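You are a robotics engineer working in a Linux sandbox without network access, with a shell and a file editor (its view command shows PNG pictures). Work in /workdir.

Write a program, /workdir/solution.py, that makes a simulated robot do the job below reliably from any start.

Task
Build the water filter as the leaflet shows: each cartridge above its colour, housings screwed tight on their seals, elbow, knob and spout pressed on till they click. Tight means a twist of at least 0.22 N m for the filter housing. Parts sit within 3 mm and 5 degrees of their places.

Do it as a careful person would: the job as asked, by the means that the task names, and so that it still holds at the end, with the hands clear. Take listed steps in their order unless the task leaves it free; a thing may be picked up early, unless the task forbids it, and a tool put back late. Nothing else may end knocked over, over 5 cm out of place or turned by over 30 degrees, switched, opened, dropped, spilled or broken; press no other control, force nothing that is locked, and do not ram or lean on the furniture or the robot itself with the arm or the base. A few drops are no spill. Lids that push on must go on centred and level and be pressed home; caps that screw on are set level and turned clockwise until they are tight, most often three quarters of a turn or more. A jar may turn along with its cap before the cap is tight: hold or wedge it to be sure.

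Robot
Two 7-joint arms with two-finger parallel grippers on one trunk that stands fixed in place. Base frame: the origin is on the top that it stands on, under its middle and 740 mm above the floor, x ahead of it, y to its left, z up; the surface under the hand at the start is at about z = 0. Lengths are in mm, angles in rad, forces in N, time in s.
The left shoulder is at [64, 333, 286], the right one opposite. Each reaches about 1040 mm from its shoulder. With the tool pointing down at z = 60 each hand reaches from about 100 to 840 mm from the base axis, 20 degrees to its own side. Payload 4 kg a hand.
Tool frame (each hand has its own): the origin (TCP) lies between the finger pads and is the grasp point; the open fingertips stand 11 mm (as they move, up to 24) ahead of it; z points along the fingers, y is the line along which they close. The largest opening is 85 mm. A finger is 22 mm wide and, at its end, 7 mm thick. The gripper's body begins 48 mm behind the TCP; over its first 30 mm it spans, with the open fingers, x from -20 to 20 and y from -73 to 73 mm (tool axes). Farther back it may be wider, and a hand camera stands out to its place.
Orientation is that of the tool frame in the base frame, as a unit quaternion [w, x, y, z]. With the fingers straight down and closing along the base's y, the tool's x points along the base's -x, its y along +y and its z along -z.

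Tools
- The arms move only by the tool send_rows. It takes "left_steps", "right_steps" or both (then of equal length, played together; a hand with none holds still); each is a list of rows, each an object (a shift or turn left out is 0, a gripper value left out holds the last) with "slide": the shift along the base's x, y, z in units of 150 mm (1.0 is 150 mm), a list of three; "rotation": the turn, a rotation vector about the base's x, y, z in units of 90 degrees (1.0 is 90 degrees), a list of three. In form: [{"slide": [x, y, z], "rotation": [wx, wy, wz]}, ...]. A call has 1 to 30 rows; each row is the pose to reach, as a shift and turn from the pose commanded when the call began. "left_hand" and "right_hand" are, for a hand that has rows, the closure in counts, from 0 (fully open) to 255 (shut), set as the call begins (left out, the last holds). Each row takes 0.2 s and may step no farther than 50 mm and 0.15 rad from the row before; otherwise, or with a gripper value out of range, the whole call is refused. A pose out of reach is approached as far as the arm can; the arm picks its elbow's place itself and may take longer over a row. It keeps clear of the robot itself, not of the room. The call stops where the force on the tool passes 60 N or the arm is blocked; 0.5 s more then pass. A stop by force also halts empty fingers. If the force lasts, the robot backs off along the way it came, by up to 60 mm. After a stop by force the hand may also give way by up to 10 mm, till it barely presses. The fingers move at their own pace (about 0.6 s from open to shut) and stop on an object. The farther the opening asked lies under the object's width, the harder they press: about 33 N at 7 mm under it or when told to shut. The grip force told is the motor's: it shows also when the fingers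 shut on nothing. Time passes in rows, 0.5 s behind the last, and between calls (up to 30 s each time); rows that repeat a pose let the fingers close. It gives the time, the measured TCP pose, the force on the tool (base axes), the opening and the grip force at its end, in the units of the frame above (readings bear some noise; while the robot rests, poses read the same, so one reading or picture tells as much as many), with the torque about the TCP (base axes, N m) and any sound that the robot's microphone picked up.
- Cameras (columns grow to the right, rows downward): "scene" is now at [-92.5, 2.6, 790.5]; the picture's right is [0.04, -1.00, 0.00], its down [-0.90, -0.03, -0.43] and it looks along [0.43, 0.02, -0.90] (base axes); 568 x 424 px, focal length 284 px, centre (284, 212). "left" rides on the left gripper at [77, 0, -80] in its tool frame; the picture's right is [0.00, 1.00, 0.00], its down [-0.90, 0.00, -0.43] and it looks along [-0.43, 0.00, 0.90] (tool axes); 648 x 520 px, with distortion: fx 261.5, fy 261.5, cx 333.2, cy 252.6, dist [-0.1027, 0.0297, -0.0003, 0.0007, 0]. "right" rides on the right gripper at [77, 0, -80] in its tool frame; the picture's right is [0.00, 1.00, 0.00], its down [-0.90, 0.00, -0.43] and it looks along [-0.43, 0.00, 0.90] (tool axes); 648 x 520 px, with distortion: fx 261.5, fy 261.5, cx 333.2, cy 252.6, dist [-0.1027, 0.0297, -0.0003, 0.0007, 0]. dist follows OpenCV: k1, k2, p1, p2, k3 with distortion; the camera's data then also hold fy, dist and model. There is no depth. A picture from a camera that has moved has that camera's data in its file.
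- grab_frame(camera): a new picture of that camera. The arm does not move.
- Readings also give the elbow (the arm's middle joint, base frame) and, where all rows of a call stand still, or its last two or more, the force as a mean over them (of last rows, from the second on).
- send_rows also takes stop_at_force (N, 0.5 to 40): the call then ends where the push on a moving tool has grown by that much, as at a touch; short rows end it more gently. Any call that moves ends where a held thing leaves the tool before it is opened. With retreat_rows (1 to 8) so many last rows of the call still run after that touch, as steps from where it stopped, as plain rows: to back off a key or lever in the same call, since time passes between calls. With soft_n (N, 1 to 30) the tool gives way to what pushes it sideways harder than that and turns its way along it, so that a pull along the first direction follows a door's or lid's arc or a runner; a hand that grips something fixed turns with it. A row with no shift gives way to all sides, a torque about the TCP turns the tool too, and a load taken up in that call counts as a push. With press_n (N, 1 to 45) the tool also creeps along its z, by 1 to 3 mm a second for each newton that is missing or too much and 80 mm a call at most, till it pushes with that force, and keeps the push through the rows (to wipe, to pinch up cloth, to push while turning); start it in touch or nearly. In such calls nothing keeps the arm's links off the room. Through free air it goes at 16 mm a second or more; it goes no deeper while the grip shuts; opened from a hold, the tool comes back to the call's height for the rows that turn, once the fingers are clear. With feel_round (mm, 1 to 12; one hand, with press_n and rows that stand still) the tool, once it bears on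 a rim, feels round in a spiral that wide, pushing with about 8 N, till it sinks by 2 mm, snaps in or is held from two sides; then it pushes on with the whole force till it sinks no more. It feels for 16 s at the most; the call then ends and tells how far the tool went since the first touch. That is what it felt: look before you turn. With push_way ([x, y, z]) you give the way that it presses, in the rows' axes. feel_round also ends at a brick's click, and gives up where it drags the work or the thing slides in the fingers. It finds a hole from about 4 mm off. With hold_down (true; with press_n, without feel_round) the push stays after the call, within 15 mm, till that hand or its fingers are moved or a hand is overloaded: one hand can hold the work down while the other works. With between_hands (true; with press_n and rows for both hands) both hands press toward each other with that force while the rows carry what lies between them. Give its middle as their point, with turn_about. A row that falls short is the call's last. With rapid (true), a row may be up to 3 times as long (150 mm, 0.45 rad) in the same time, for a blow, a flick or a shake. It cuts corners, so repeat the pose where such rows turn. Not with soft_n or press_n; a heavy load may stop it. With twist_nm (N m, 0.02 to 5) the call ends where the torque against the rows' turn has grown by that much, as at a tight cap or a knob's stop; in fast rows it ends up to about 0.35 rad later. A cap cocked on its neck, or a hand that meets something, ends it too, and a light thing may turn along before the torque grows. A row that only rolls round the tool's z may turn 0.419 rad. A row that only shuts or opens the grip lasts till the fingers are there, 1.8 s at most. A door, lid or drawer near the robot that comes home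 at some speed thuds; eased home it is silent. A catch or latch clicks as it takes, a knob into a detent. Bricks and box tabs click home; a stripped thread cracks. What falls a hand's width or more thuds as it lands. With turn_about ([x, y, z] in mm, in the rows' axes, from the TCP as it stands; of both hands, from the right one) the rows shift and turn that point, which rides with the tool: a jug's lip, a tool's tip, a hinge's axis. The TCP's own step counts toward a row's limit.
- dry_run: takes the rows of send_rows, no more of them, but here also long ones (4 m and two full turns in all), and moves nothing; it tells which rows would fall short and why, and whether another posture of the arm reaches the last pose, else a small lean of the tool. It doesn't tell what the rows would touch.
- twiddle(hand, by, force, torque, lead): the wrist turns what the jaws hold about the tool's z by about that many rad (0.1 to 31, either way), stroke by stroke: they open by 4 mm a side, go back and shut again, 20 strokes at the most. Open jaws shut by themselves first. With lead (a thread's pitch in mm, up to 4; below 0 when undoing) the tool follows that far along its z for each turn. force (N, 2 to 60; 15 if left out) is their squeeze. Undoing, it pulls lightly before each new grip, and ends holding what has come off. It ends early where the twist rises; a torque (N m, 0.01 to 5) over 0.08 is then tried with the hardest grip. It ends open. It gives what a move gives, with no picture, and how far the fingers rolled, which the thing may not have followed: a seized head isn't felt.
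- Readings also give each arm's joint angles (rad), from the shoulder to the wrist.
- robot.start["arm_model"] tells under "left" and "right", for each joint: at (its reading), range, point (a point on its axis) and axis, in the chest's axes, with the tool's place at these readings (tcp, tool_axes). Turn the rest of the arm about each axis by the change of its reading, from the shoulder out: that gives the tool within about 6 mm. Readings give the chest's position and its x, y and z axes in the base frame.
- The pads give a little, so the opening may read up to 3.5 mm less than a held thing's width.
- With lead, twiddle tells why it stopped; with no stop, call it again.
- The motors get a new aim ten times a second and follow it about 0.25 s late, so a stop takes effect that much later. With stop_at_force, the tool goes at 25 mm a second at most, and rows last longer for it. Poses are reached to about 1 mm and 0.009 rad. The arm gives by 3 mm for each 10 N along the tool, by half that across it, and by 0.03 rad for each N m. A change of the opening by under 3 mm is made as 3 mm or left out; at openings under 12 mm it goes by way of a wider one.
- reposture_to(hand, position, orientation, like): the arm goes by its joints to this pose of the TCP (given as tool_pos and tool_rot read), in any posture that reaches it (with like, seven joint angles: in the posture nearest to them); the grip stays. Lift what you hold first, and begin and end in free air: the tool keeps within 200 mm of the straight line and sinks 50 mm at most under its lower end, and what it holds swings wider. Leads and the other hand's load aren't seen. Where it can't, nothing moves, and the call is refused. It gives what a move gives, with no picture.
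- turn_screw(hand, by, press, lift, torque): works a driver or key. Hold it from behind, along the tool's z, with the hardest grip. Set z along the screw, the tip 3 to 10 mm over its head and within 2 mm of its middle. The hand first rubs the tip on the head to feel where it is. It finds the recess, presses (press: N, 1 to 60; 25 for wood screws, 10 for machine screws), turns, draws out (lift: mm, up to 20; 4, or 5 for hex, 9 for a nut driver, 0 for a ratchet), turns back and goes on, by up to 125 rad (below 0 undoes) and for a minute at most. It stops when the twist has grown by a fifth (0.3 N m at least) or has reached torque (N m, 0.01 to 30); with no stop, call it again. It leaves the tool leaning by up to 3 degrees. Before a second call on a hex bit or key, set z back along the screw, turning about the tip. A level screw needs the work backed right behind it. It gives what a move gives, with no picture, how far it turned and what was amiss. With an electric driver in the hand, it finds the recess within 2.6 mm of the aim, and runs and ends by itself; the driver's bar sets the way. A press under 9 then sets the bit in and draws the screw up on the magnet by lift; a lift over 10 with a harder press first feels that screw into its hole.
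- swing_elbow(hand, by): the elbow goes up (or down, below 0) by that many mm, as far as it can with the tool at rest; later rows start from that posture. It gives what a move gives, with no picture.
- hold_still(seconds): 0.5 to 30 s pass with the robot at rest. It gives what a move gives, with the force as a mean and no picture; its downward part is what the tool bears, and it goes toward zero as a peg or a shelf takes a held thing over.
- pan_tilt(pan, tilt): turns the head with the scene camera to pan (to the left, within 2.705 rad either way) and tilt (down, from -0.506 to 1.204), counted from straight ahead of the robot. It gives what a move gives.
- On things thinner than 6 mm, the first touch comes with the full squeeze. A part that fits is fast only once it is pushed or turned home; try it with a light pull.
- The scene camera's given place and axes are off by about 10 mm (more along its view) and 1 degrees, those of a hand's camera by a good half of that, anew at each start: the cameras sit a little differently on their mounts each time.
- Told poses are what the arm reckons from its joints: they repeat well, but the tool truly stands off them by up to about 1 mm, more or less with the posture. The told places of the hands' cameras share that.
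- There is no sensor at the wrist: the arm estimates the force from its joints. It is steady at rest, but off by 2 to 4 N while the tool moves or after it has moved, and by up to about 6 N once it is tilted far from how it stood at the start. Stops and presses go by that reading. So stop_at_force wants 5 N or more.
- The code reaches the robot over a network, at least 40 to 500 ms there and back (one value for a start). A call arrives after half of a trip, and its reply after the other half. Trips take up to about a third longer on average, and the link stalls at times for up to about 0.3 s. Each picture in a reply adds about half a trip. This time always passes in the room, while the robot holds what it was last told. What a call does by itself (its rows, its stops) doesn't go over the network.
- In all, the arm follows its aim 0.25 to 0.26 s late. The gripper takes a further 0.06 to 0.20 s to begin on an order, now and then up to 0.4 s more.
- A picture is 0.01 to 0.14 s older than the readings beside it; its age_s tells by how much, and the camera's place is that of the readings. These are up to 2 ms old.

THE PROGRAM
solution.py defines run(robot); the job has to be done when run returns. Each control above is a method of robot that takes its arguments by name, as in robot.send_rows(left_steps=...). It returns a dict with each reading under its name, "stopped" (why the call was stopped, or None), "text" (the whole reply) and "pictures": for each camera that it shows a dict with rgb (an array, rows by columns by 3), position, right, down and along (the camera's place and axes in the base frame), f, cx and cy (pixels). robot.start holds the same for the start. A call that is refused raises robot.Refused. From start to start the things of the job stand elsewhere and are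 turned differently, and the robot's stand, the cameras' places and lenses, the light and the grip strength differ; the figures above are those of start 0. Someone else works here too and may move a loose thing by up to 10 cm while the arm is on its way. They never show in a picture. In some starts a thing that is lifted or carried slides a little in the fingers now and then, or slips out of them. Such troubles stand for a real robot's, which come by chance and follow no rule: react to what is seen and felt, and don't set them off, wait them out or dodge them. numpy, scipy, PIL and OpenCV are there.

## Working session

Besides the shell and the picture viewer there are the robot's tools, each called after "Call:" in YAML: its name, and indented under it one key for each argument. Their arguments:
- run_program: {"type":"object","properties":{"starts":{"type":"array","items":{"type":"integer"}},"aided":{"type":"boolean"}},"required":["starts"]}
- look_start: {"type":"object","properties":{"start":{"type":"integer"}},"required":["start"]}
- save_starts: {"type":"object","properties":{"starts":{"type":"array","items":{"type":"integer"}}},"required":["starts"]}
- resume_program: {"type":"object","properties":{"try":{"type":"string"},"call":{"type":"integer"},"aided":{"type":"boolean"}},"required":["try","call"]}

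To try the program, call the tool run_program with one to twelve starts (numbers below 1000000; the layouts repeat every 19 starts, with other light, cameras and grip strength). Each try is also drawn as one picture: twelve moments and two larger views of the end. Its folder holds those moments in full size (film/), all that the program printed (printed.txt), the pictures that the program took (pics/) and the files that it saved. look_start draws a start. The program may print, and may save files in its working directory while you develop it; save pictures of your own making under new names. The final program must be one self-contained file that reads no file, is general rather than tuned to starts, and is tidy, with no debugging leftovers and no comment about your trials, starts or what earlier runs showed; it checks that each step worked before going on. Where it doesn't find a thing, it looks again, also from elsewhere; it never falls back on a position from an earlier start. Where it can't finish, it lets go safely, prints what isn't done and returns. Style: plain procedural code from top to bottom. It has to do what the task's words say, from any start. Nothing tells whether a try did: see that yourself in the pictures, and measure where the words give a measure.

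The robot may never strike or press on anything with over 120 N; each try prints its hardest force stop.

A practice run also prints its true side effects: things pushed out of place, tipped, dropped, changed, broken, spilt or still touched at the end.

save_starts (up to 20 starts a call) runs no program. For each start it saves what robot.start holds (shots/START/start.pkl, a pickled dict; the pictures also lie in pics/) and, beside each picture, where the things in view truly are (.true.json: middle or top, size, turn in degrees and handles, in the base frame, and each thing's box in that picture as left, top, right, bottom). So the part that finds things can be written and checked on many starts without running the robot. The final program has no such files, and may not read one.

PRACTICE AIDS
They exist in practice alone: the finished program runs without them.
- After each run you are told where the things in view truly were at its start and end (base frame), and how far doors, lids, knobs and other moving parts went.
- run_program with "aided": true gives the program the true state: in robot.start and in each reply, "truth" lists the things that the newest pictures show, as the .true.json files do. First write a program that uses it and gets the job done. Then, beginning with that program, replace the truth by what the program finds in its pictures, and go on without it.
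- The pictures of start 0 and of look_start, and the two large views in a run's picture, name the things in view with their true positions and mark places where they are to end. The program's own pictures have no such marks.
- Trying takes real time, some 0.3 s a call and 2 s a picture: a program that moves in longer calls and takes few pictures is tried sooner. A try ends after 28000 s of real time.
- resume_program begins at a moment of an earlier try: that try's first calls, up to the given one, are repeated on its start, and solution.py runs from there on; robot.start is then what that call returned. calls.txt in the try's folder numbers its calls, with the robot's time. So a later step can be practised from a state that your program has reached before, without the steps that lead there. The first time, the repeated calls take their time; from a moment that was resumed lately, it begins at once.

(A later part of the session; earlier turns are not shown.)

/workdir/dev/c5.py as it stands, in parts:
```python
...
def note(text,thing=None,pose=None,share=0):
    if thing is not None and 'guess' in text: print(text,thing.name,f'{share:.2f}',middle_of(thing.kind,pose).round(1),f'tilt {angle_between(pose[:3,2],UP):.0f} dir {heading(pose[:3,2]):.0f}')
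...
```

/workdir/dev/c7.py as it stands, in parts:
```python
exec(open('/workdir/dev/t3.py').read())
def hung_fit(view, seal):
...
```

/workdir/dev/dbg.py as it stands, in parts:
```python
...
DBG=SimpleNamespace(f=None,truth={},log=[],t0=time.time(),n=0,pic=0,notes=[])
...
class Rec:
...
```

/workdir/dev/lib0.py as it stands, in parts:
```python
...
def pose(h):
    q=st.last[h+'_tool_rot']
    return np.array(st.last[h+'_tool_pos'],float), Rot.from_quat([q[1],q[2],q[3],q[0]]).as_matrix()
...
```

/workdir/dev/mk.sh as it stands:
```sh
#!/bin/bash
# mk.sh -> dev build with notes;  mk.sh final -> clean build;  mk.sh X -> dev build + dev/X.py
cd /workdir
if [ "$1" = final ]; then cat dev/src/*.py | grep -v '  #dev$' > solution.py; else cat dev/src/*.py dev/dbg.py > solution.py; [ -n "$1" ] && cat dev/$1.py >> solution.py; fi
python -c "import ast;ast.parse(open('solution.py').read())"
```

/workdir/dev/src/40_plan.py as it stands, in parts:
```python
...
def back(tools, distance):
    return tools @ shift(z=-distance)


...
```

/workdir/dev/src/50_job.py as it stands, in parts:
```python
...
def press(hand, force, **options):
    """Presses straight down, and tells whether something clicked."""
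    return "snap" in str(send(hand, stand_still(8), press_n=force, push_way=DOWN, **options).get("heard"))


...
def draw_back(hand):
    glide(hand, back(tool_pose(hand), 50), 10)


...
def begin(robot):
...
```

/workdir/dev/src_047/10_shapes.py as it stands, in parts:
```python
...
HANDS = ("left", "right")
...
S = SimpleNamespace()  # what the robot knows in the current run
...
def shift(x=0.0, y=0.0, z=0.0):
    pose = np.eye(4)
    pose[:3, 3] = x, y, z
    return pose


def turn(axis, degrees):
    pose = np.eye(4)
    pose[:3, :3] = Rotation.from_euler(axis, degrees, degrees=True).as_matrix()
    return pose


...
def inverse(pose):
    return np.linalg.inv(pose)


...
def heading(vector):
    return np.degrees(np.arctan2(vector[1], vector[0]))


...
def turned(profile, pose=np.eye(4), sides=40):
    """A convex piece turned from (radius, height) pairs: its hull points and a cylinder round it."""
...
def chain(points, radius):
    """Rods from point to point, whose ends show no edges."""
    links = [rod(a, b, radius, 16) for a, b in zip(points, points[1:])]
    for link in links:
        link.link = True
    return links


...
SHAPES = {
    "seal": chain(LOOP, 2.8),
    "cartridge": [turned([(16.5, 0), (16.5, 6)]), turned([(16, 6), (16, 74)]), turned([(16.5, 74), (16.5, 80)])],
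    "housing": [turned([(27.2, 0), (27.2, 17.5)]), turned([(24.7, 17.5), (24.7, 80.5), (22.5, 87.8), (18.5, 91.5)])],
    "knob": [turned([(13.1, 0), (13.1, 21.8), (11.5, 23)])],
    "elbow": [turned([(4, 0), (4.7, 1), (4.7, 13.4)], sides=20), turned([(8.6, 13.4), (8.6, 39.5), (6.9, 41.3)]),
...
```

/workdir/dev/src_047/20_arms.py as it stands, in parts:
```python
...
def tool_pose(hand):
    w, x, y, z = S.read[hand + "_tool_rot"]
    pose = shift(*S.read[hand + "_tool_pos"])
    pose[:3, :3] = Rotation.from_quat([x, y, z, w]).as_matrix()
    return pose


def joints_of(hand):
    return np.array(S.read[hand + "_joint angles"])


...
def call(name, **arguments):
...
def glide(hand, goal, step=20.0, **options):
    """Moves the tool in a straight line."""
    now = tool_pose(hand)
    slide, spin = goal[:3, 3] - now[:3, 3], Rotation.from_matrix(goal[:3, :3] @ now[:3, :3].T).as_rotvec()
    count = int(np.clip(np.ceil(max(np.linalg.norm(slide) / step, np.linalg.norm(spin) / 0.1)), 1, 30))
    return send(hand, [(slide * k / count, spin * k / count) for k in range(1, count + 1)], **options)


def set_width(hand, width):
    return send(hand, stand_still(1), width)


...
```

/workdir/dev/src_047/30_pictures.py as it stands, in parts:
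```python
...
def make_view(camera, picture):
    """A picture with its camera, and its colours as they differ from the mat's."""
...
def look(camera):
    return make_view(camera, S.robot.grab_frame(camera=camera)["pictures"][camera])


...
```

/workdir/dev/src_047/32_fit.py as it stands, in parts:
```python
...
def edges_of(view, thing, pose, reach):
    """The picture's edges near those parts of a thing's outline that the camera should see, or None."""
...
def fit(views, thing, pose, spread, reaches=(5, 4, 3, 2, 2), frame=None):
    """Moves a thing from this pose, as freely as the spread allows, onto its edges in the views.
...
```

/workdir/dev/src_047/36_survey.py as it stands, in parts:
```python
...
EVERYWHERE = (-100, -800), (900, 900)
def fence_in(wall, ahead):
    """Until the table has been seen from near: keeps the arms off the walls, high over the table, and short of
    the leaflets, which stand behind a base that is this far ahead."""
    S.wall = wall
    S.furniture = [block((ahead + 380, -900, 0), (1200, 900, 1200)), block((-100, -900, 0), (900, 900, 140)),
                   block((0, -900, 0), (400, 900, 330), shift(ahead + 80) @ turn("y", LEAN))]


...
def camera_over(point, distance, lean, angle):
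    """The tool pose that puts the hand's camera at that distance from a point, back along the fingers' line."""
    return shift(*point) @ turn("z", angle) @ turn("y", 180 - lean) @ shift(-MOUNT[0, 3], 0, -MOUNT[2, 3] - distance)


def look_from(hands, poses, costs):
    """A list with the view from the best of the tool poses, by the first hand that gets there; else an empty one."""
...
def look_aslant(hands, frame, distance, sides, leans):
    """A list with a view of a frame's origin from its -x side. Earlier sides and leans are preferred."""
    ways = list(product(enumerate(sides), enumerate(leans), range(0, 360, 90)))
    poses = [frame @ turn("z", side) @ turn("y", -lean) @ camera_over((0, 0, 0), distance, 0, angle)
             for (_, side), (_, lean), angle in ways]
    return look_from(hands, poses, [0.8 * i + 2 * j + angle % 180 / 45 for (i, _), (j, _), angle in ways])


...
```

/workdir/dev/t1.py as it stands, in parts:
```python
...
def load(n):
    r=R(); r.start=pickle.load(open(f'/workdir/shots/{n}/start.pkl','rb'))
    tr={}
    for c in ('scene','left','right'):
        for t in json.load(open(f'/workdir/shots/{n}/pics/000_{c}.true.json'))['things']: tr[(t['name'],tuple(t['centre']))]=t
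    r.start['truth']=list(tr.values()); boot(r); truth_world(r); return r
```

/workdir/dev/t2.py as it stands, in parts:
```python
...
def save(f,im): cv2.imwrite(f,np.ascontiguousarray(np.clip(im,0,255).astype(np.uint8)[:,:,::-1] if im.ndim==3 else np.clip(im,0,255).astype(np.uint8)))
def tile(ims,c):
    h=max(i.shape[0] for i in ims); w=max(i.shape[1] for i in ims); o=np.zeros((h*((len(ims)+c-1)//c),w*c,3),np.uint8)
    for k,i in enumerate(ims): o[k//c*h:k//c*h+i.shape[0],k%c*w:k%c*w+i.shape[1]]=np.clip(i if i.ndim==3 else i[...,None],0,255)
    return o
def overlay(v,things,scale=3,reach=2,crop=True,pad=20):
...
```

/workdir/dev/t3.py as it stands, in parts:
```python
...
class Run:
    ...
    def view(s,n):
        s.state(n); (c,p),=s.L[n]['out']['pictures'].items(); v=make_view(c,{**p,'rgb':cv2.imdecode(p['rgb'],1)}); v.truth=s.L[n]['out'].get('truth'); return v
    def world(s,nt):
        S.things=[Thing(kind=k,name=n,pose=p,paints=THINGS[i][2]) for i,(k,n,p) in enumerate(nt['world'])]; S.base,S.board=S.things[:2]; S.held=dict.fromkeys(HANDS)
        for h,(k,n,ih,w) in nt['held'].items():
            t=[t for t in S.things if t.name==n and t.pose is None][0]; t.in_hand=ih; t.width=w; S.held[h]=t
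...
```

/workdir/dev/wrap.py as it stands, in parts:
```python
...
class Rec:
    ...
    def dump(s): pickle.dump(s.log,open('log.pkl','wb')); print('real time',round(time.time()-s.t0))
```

View /tmp/a.png

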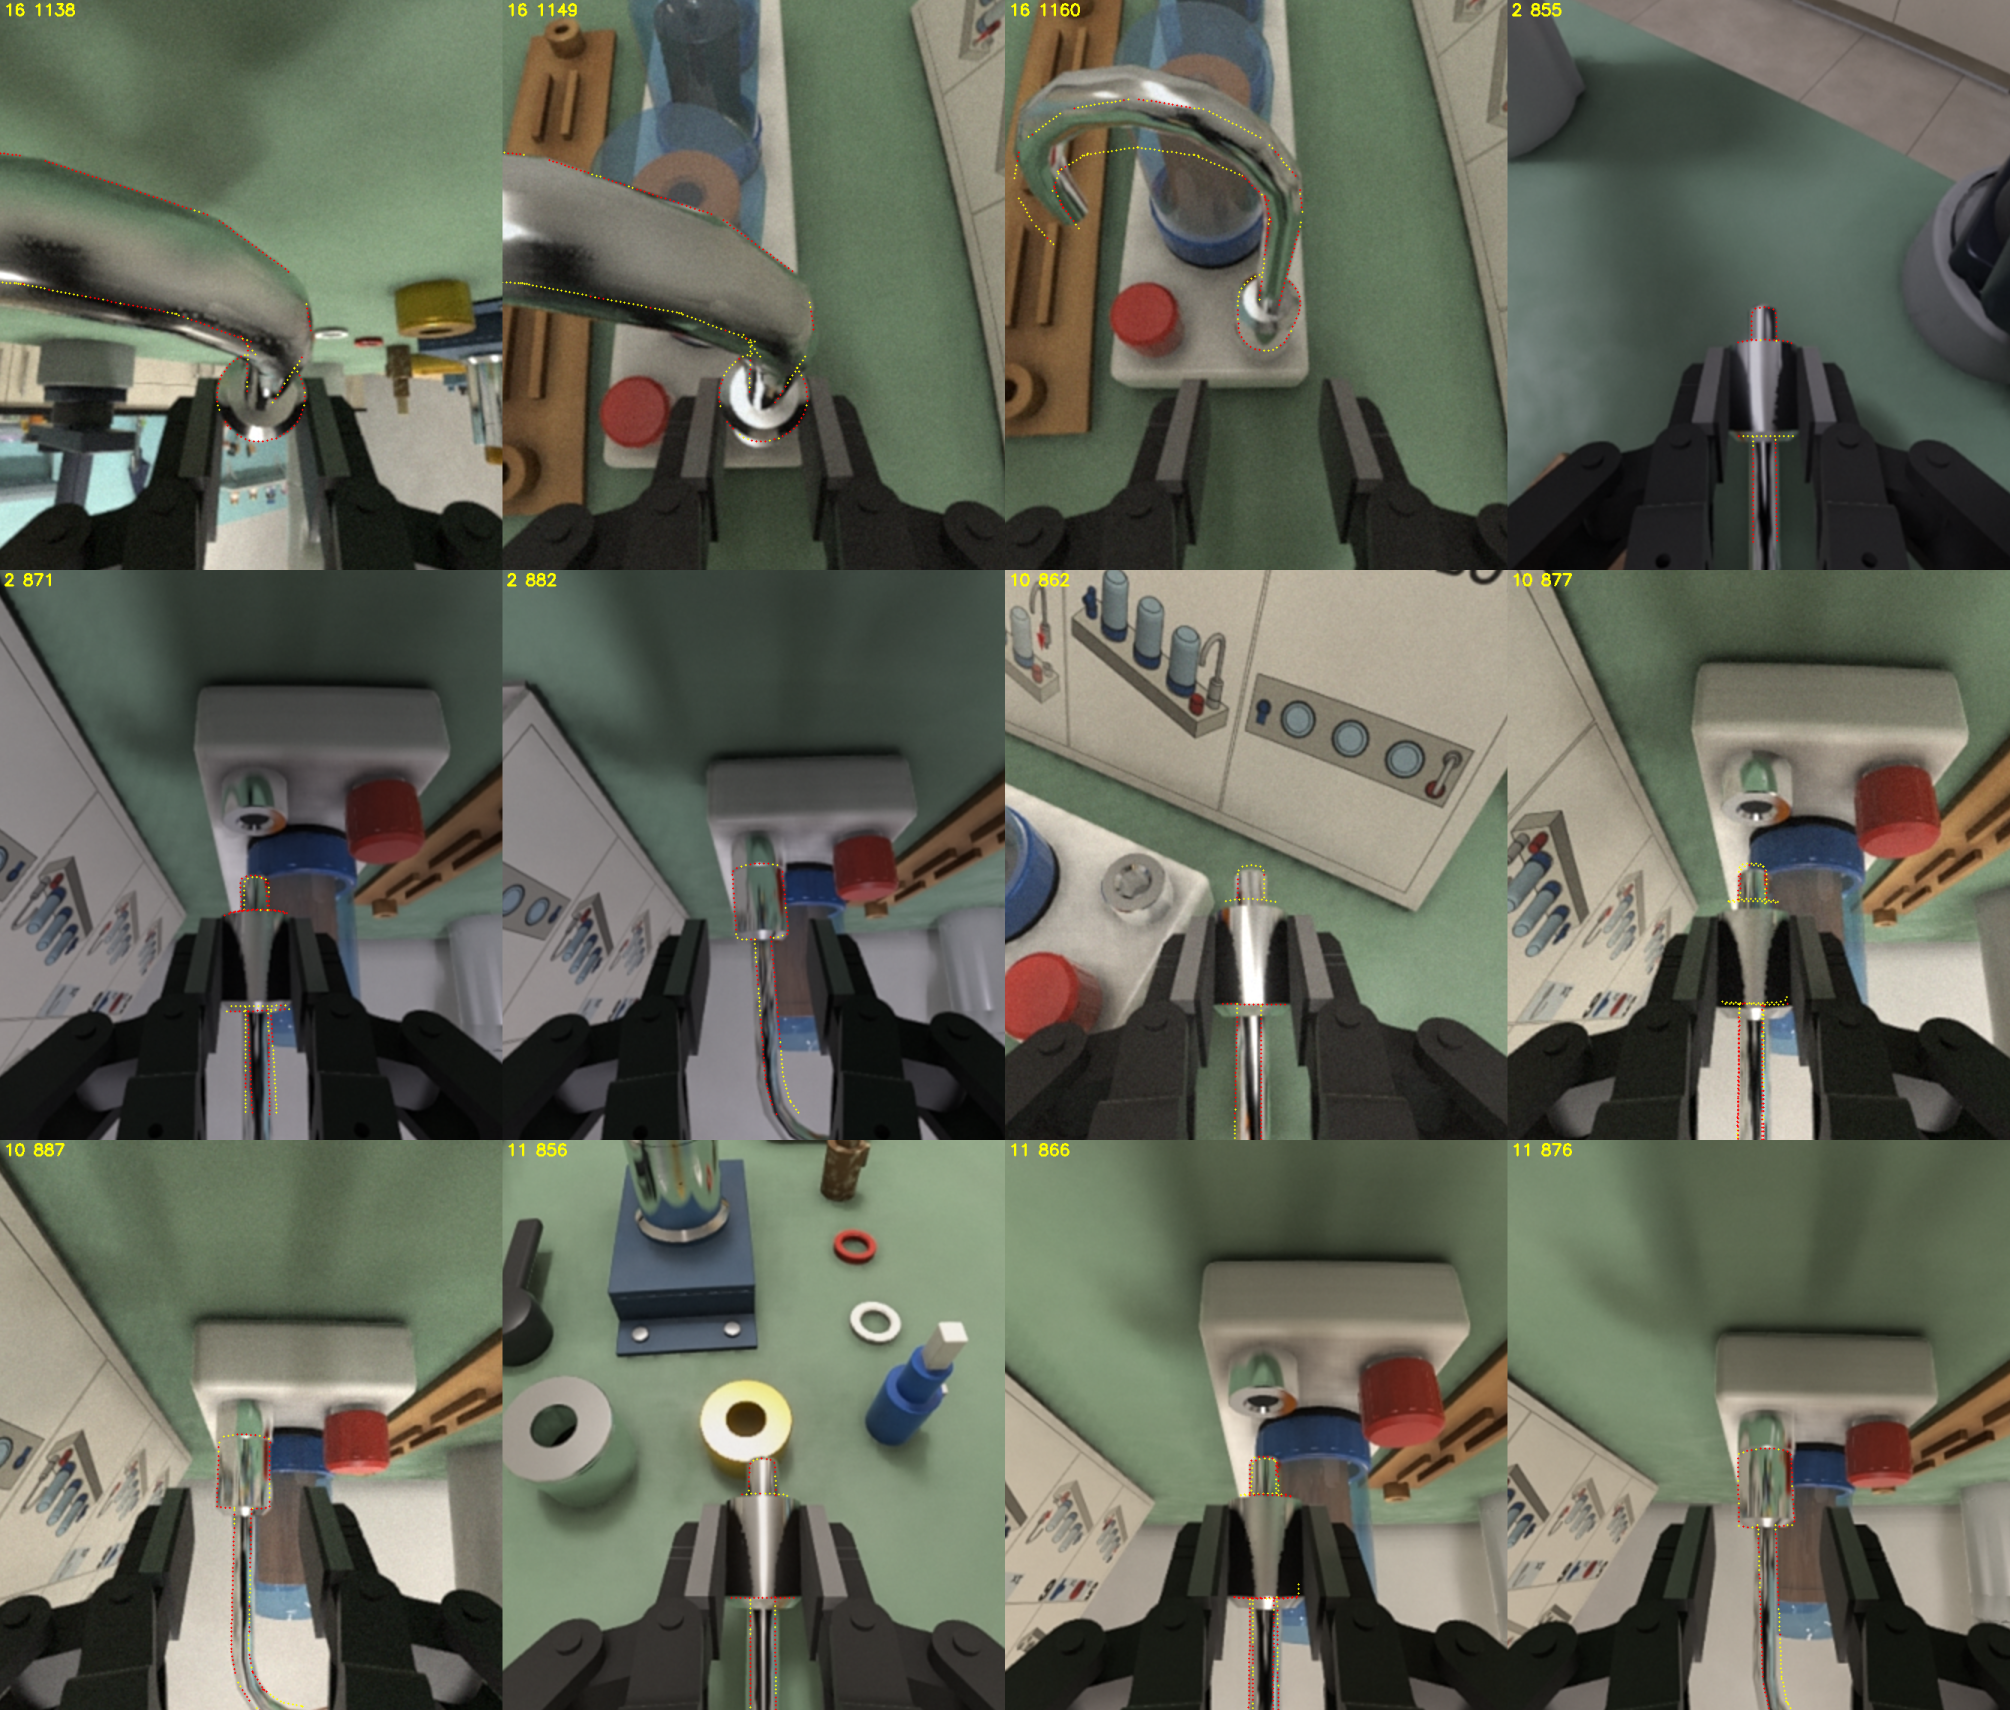

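```bash
cd /workdir/dev; tail -5 ../runs/048_start16/calls.txt | cut -c1-150; grep -n -E "^ *(1158|1159|1160|1161) " ../runs/048_start16/calls.txt | cut -c1-150; head -3 ../runs/048_start16/calls.txt | cut -c1-150
cat > resume.py <<'E'
# ---- dev: restore the knowledge of an earlier try
def restore(robot,name,n):
    d='/workdir/runs/'+name; N=pickle.load(open(d+'/notes.pkl','rb')); old=pickle.load(open('/workdir/shots/0/start.pkl','rb'))
    L=pickle.load(open(d+'/log.pkl','rb')); st={}
    for l in L[:n+1]:
        if l['out']: st.update({k:v for k,v in l['out'].items() if k!='pictures'})
    robot.start={**st,**robot.start}; rec=Rec(robot); begin(rec); S.mounts=N['mounts']; S.base_place=N['base_place']; fence_in(N['wall'],S.base_place[0]); S.furniture=S.furniture[:1]
    for l in [l for l in L if l['name']=='grab_frame'][:16]:
        (c,p),=l['out']['pictures'].items(); make_view(c,{**p,'rgb':cv2.imdecode(p['rgb'],1)})
    S.dev_heights=N['heights']; cell=6.; field=ndimage.distance_transform_edt((np.arange(75)+.5)*cell>N['heights'][...,None],cell)-cell/2
    S.clutter=SimpleNamespace(origin=np.r_[EVERYWHERE[0],cell/2],cell=cell,field=field.astype(np.float32))
    nt=[t for t in N['notes'] if t['n']<=n][-1]
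    for t,(k,_,p) in zip(S.things,nt['world']):
        t.pose=p
    for t in S.things[2:]:
        if t.pose is not None:
            s=inverse(S.base.pose)@t.pose
            if abs(s[0,3])<30 and abs(s[1,3])<150 and s[2,3]>30 and s[2,2]>.99: t.seat=s
    for h,(k,nm,ih,w) in nt['held'].items():
        t=[t for t in S.things if t.name==nm and t.pose is None][0]; t.in_hand=t.looks=ih; t.width=w; S.held[h]=t; S.hand=h
def run(robot):
    try: restore(robot,*FROM); body()
    finally:
        pickle.dump(DBG.log,open('log.pkl','wb')); pickle.dump(dict(notes=DBG.notes,mounts=S.mounts,wall=getattr(S,'wall',0),heights=getattr(S,'dev_heights',None),base_place=getattr(S,'base_place',None)),open('notes.pkl','wb'))
E
cat > x3.py <<'E'
exec(open('/workdir/dev/resume.py').read())
FROM=('048_start16',1160)
def body():
    sp=S.things[-1]; hand='left'; tool=tool_pose(hand); q=joints_of(hand)
    def see(t):
        v=look(hand); note(t,sp,sp.pose,0)
    glide(hand,back(tool,-50),8); set_width(hand,0); see('gripped')
    t0=tool_pose(hand); c=shift(*sp.pose[:3,3])
    for a in (2,4,6,8):
        r=glide(hand,c@turn('z',a)@inverse(c)@t0,2); note(f"{r['left_torque']} {r['left_contact_force']}"); see(f'turned {a}')
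    for f in (16,22,28):
        if press(hand,f): break
    see('pressed'); set_width(hand,33); draw_back(hand); see('free')
    call('hold_still',seconds=10); see('later')
    top=sp.pose@shift(20,0,80)
    look_from([hand],[camera_over(top[:3,3],190,0,a) for a in range(0,360,30)],np.zeros(12)); note('top',sp,sp.pose,0)
    for side in (0,45,90,135,180):
        for lean,dist in ((60,190),(35,210)):
            if look_aslant(HANDS,shift(*top[:3,3])@turn('z',side),dist,(0,15,-15),(lean,lean-10)): note('side',sp,sp.pose,0)
E
./mk.sh x3
```

```text
1161 1868.7 s reposture_to
1162 1870.2 s reposture_to
1163 1872.2 s reposture_to
1164 1873.5 s reposture_to
1165 1875.5 s reposture_to
1158:1158 1865.0 s send_rows
1159:1159 1866.7 s send_rows
1160:1160 1866.8 s grab_frame
1161:1161 1868.7 s reposture_to
1 1.5 s reposture_to
2 2.9 s reposture_to
3 4.2 s reposture_to
```

Call:
resume_program:
  try: "048_start16"
  call: 1160
  aided: true

```text
start 16: the program ran to its end; ended at 1979 s after 86 calls; force stops 0; side effects: none; picture: runs/049_start16/film.png
truly, at the start (base frame, mm): housing seal middle [251.0, 425.0, 19.0], turned -86.0 degrees; sediment cartridge middle [162.0, 334.0, 40.0], turned -50.0 degrees; housing seal middle [258.0, 340.0, 19.0], turned -86.0 degrees; carbon cartridge middle [301.0, 129.0, 40.0], turned 108.0 degrees; housing seal middle [264.0, 255.0, 19.0], turned -86.0 degrees; mineral cartridge middle [132.0, -38.0, 40.0], turned -131.0 degrees; filter housing middle [305.0, 665.0, 26.0], turned 106.0 degrees; filter housing middle [187.0, 701.0, 26.0], turned 85.0 degrees; inlet elbow middle [461.0, 424.0, 8.0], turned 178.0 degrees; valve knob middle [442.0, 62.0, 12.0], turned -48.0 degrees; swivel spout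 middle [367.0, 28.0, 9.0], turned -35.0 degrees; tap cover middle [428.0, -46.0, 19.0], turned -89.0 degrees; knurled clamp ring middle [348.0, -53.0, 12.0], turned -89.0 degrees; new tap cartridge middle [243.0, -45.0, 37.0], turned -90.0 degrees; tap handle middle [450.0, -145.0, 13.0], turned -90.0 degrees; slip washer middle [240.0, -110.0, 3.0], turned -90.0 degrees
truly, at the end (base frame, mm): housing seal middle [365.0, 359.0, 36.0], turned -115.0 degrees; sediment cartridge middle [364.0, 445.0, 74.0], turned -120.0 degrees; housing seal middle [364.0, 445.0, 36.0], turned -90.0 degrees; carbon cartridge middle [365.0, 360.0, 74.0], turned 167.0 degrees; housing seal middle [365.0, 274.0, 36.0], turned -88.0 degrees; mineral cartridge middle [365.0, 275.0, 74.0], turned -36.0 degrees; filter housing middle [365.0, 360.0, 85.0], turned -130.0 degrees; filter housing middle [365.0, 275.0, 85.0], turned 71.0 degrees; filter housing middle [364.0, 445.0, 85.0], turned 112.0 degrees; inlet elbow middle [356.0, 503.0, 57.0], turned -90.0 degrees; valve knob middle [341.0, 216.0, 50.0], turned -19.0 degrees; swivel spout middle [367.0, 216.0, 101.0], turned -93.0 degrees; filter base middle [365.0, 360.0, 25.0], turned -90.0 degrees; seal board middle [258.0, 340.0, 12.0], turned -86.0 degrees; filter leaflet middle [617.0, 333.0, 133.0], turned -91.0 degrees; tap cover middle [428.0, -46.0, 19.0], turned -89.0 degrees
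```

```bash
cd /workdir/runs; cut -c1-220 049_start16/dbg.txt; python - <<'E'
import pickle
L=pickle.load(open('/workdir/runs/049_start16/log.pkl','rb'))
t=[t for l in L if l['out'] for t in l['out'].get('truth') or [] if t['name']=='swivel spout']; print(t[-1])
E
```

```text
   2 p000 1874.7   send_rows left {'left_hand': 255} p [388.9, 198.3, 69.6] F [2.5, 0.5, 0.9] w 22.4   
   3 p003 1874.7 gripped spout 0.00 at 367.0,213.7,101.0 tilt 0.0 yaw -179.9 | err 0.0,-4.3,0.0 true tilt 0 yaw -98.0
   4 p003 1875.6 [0.0, 0.27, 0.05] [2.4, 1.5, -0.8]
   5 p005 1875.6 turned 2 spout 0.00 at 367.0,213.7,101.0 tilt 0.0 yaw -179.9 | err 0.0,-4.3,0.0 true tilt 0 yaw -98.0
   6 p005 1876.5   send_rows left {} p [389.9, 197.6, 69.8] F [0.8, -0.7, -0.4] w 22.4 pop  
   6 p005 1876.5 [-0.06, -0.17, -0.01] [0.8, -0.7, -0.4]
   7 p007 1876.5 turned 4 spout 0.00 at 367.0,213.7,101.0 tilt 0.0 yaw -179.9 | err 1.0,-3.3,0.0 true tilt 1 yaw -96.0
   8 p007 1877.4 [0.04, -0.06, 0.04] [0.2, 0.8, 1.3]
   9 p009 1877.4 turned 6 spout 0.00 at 367.0,213.7,101.0 tilt 0.0 yaw -179.9 | err 1.0,-3.3,-1.0 true tilt 0 yaw -95.0
  10 p009 1878.3 [0.22, 0.13, 0.16] [1.6, -1.0, 3.2]
  11 p011 1878.3 turned 8 spout 0.00 at 367.0,213.7,101.0 tilt 0.0 yaw -179.9 | err 1.0,-2.3,-1.0 true tilt 0 yaw -93.0
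  12 p011 1880.6   send_rows left {'press_n': 16} p [391.2, 198.1, 70.3] F [1.2, -1.6, 15.5] w 22.4   
  13 p011 1882.8   send_rows left {'press_n': 22} p [391.6, 197.6, 69.5] F [1.4, -1.2, 21.0] w 22.8 snap  
  14 p014 1882.8 pressed spout 0.00 at 367.0,213.7,101.0 tilt 0.0 yaw -179.9 | err 0.0,-2.3,0.0 true tilt 0 yaw -93.0
  17 p017 1885.8 free spout 0.00 at 367.0,213.7,101.0 tilt 0.0 yaw -179.9 | err 0.0,-2.3,0.0 true tilt 0 yaw -93.0
  19 p019 1896.5 later spout 0.00 at 367.0,213.7,101.0 tilt 0.0 yaw -179.9 | err 0.0,-2.3,0.0 true tilt 0 yaw -93.0
  23 p023 1900.5 top spout 0.00 at 367.0,213.7,101.0 tilt 0.0 yaw -179.9 | err 0.0,-2.3,0.0 true tilt 0 yaw -93.0
  37 p037 1921.2 side spout 0.00 at 367.0,213.7,101.0 tilt 0.0 yaw -179.9 | err 0.0,-2.3,0.0 true tilt 0 yaw -93.0
  42 p042 1926.8 side spout 0.00 at 367.0,213.7,101.0 tilt 0.0 yaw -179.9 | err 0.0,-2.3,0.0 true tilt 0 yaw -93.0
  49 p049 1935.9 side spout 0.00 at 367.0,213.7,101.0 tilt 0.0 yaw -179.9 | err 0.0,-2.3,0.0 true tilt 0 yaw -93.0
  52 p052 1938.8 side spout 0.00 at 367.0,213.7,101.0 tilt 0.0 yaw -179.9 | err 0.0,-2.3,0.0 true tilt 0 yaw -93.0
  67 p067 1960.1 side spout 0.00 at 367.0,213.7,101.0 tilt 0.0 yaw -179.9 | err 0.0,-2.3,0.0 true tilt 0 yaw -93.0
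  70 p070 1963.0 side spout 0.00 at 367.0,213.7,101.0 tilt 0.0 yaw -179.9 | err 0.0,-2.3,0.0 true tilt 0 yaw -93.0
  74 p074 1966.7 side spout 0.00 at 367.0,213.7,101.0 tilt 0.0 yaw -179.9 | err 0.0,-2.3,0.0 true tilt 0 yaw -93.0
  77 p077 1969.2 side spout 0.00 at 367.0,213.7,101.0 tilt 0.0 yaw -179.9 | err 0.0,-2.3,0.0 true tilt 0 yaw -93.0
  84 p084 1977.0 side spout 0.00 at 367.0,213.7,101.0 tilt 0.0 yaw -179.9 | err 0.0,-2.3,0.0 true tilt 0 yaw -93.0
  86 p086 1978.6 side spout 0.00 at 367.0,213.7,101.0 tilt 0.0 yaw -179.9 | err 0.0,-2.3,0.0 true tilt 0 yaw -93.0
{'name': 'swivel spout', 'centre': [367.0, 216.0, 101.0], 'size': [23.0, 68.0, 130.0], 'yaw': -93.0, 'tilt': 0, 'foot_top_z': [36.0, 166.0]}
```

```bash
cd /workdir/dev; cat > c8.py <<'E'
exec(open('/workdir/dev/t3.py').read())
R_=Run('049_start16'); nts=[n for n in R_.notes if n['text'] in('top','side')]; R_.world(nts[0]); V=[R_.view(n['pic']) for n in nts]
sp=S.things[-1]
def shape(p):
    rc,zc,rt,R,zh,ze=p
    H=[(R-R*np.cos(a),0,zh+R*np.sin(a)) for a in np.linspace(0,np.pi,9)]
    SHAPES['spout']=[SHAPES['spout'][0],turned([(rc,13),(rc,zc)]),*chain([(0,0,zc),*H,(2*R,0,ze)],rt)]
def cost(p,pose):
    shape(p); poses=[]; c=0
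    for v,q in zip(V,pose):
        q,sh=fit([v],sp,q,[.7,.7,.3,.3,.3,1],(3,2,2)); poses.append(q); e=edges_of(v,sp,q,2)
        c+=(e.weights*np.exp(-.5*(e.offsets/.6)**2)).mean()
    return c/len(V),poses
pose,sh=fit(V,sp,sp.pose,[2,2,.3,.3,.3,5],(8,6,4,3,2,2)); print(sh,heading(pose[:3,0]),pose[:3,3])
p=np.array([11,41.5,3.5,25.8,98.3,87.]); best,P=cost(p,[pose]*len(V)); print(best)
for step in (1.5,.7,.3):
    for k in (0,1,2,3,4):
        for sgn in (1,-1):
            while True:
                q=p.copy(); q[k]+=sgn*step*(.4 if k in(0,2) else 1); c,PP=cost(q,[pose]*len(V))
                if c>best: best,p,P=c,q,PP
                else: break
    shape(p); pose,sh=fit(V,sp,pose,[2,2,.1,.3,.3,5],(4,3,2,2)); best,P=cost(p,[pose]*len(V)); print(p,best,sh,heading(pose[:3,0]),pose[:3,3])
ims=[]
for v,q in zip(V,P):
    sp.pose=q; im=overlay(v,[sp],3); ims.append(im); print(round(heading(q[:3,0]),1),end=' ')
save('/tmp/a.png',tile(ims,4))
E
python c8.py; python -c "
from PIL import Image; im=Image.open('/tmp/a.png'); print(im.size)"
```

```text
0.6183943 178.0635120506879 [389.72 214.61  36.32]
0.46191921706311145
[11.6 40.   4.7 25.8 98.3 87. ] 0.5680700360290415 0.67644113 177.6880736442647 [389.36 214.94  36.71]
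[11.6  39.3   4.42 25.8  99.   87.  ] 0.5833083017502262 0.7140242 177.75759224058052 [389.56 214.95  36.8 ]
[11.48 39.9   4.54 25.8  98.7  87.  ] 0.5976103366270737 0.7270067 177.78367092515631 [389.55 215.    36.91]
177.4 177.1 177.4 177.0 177.5 178.1 177.4 177.8 177.5 177.6 178.6 (2236, 2028)
```

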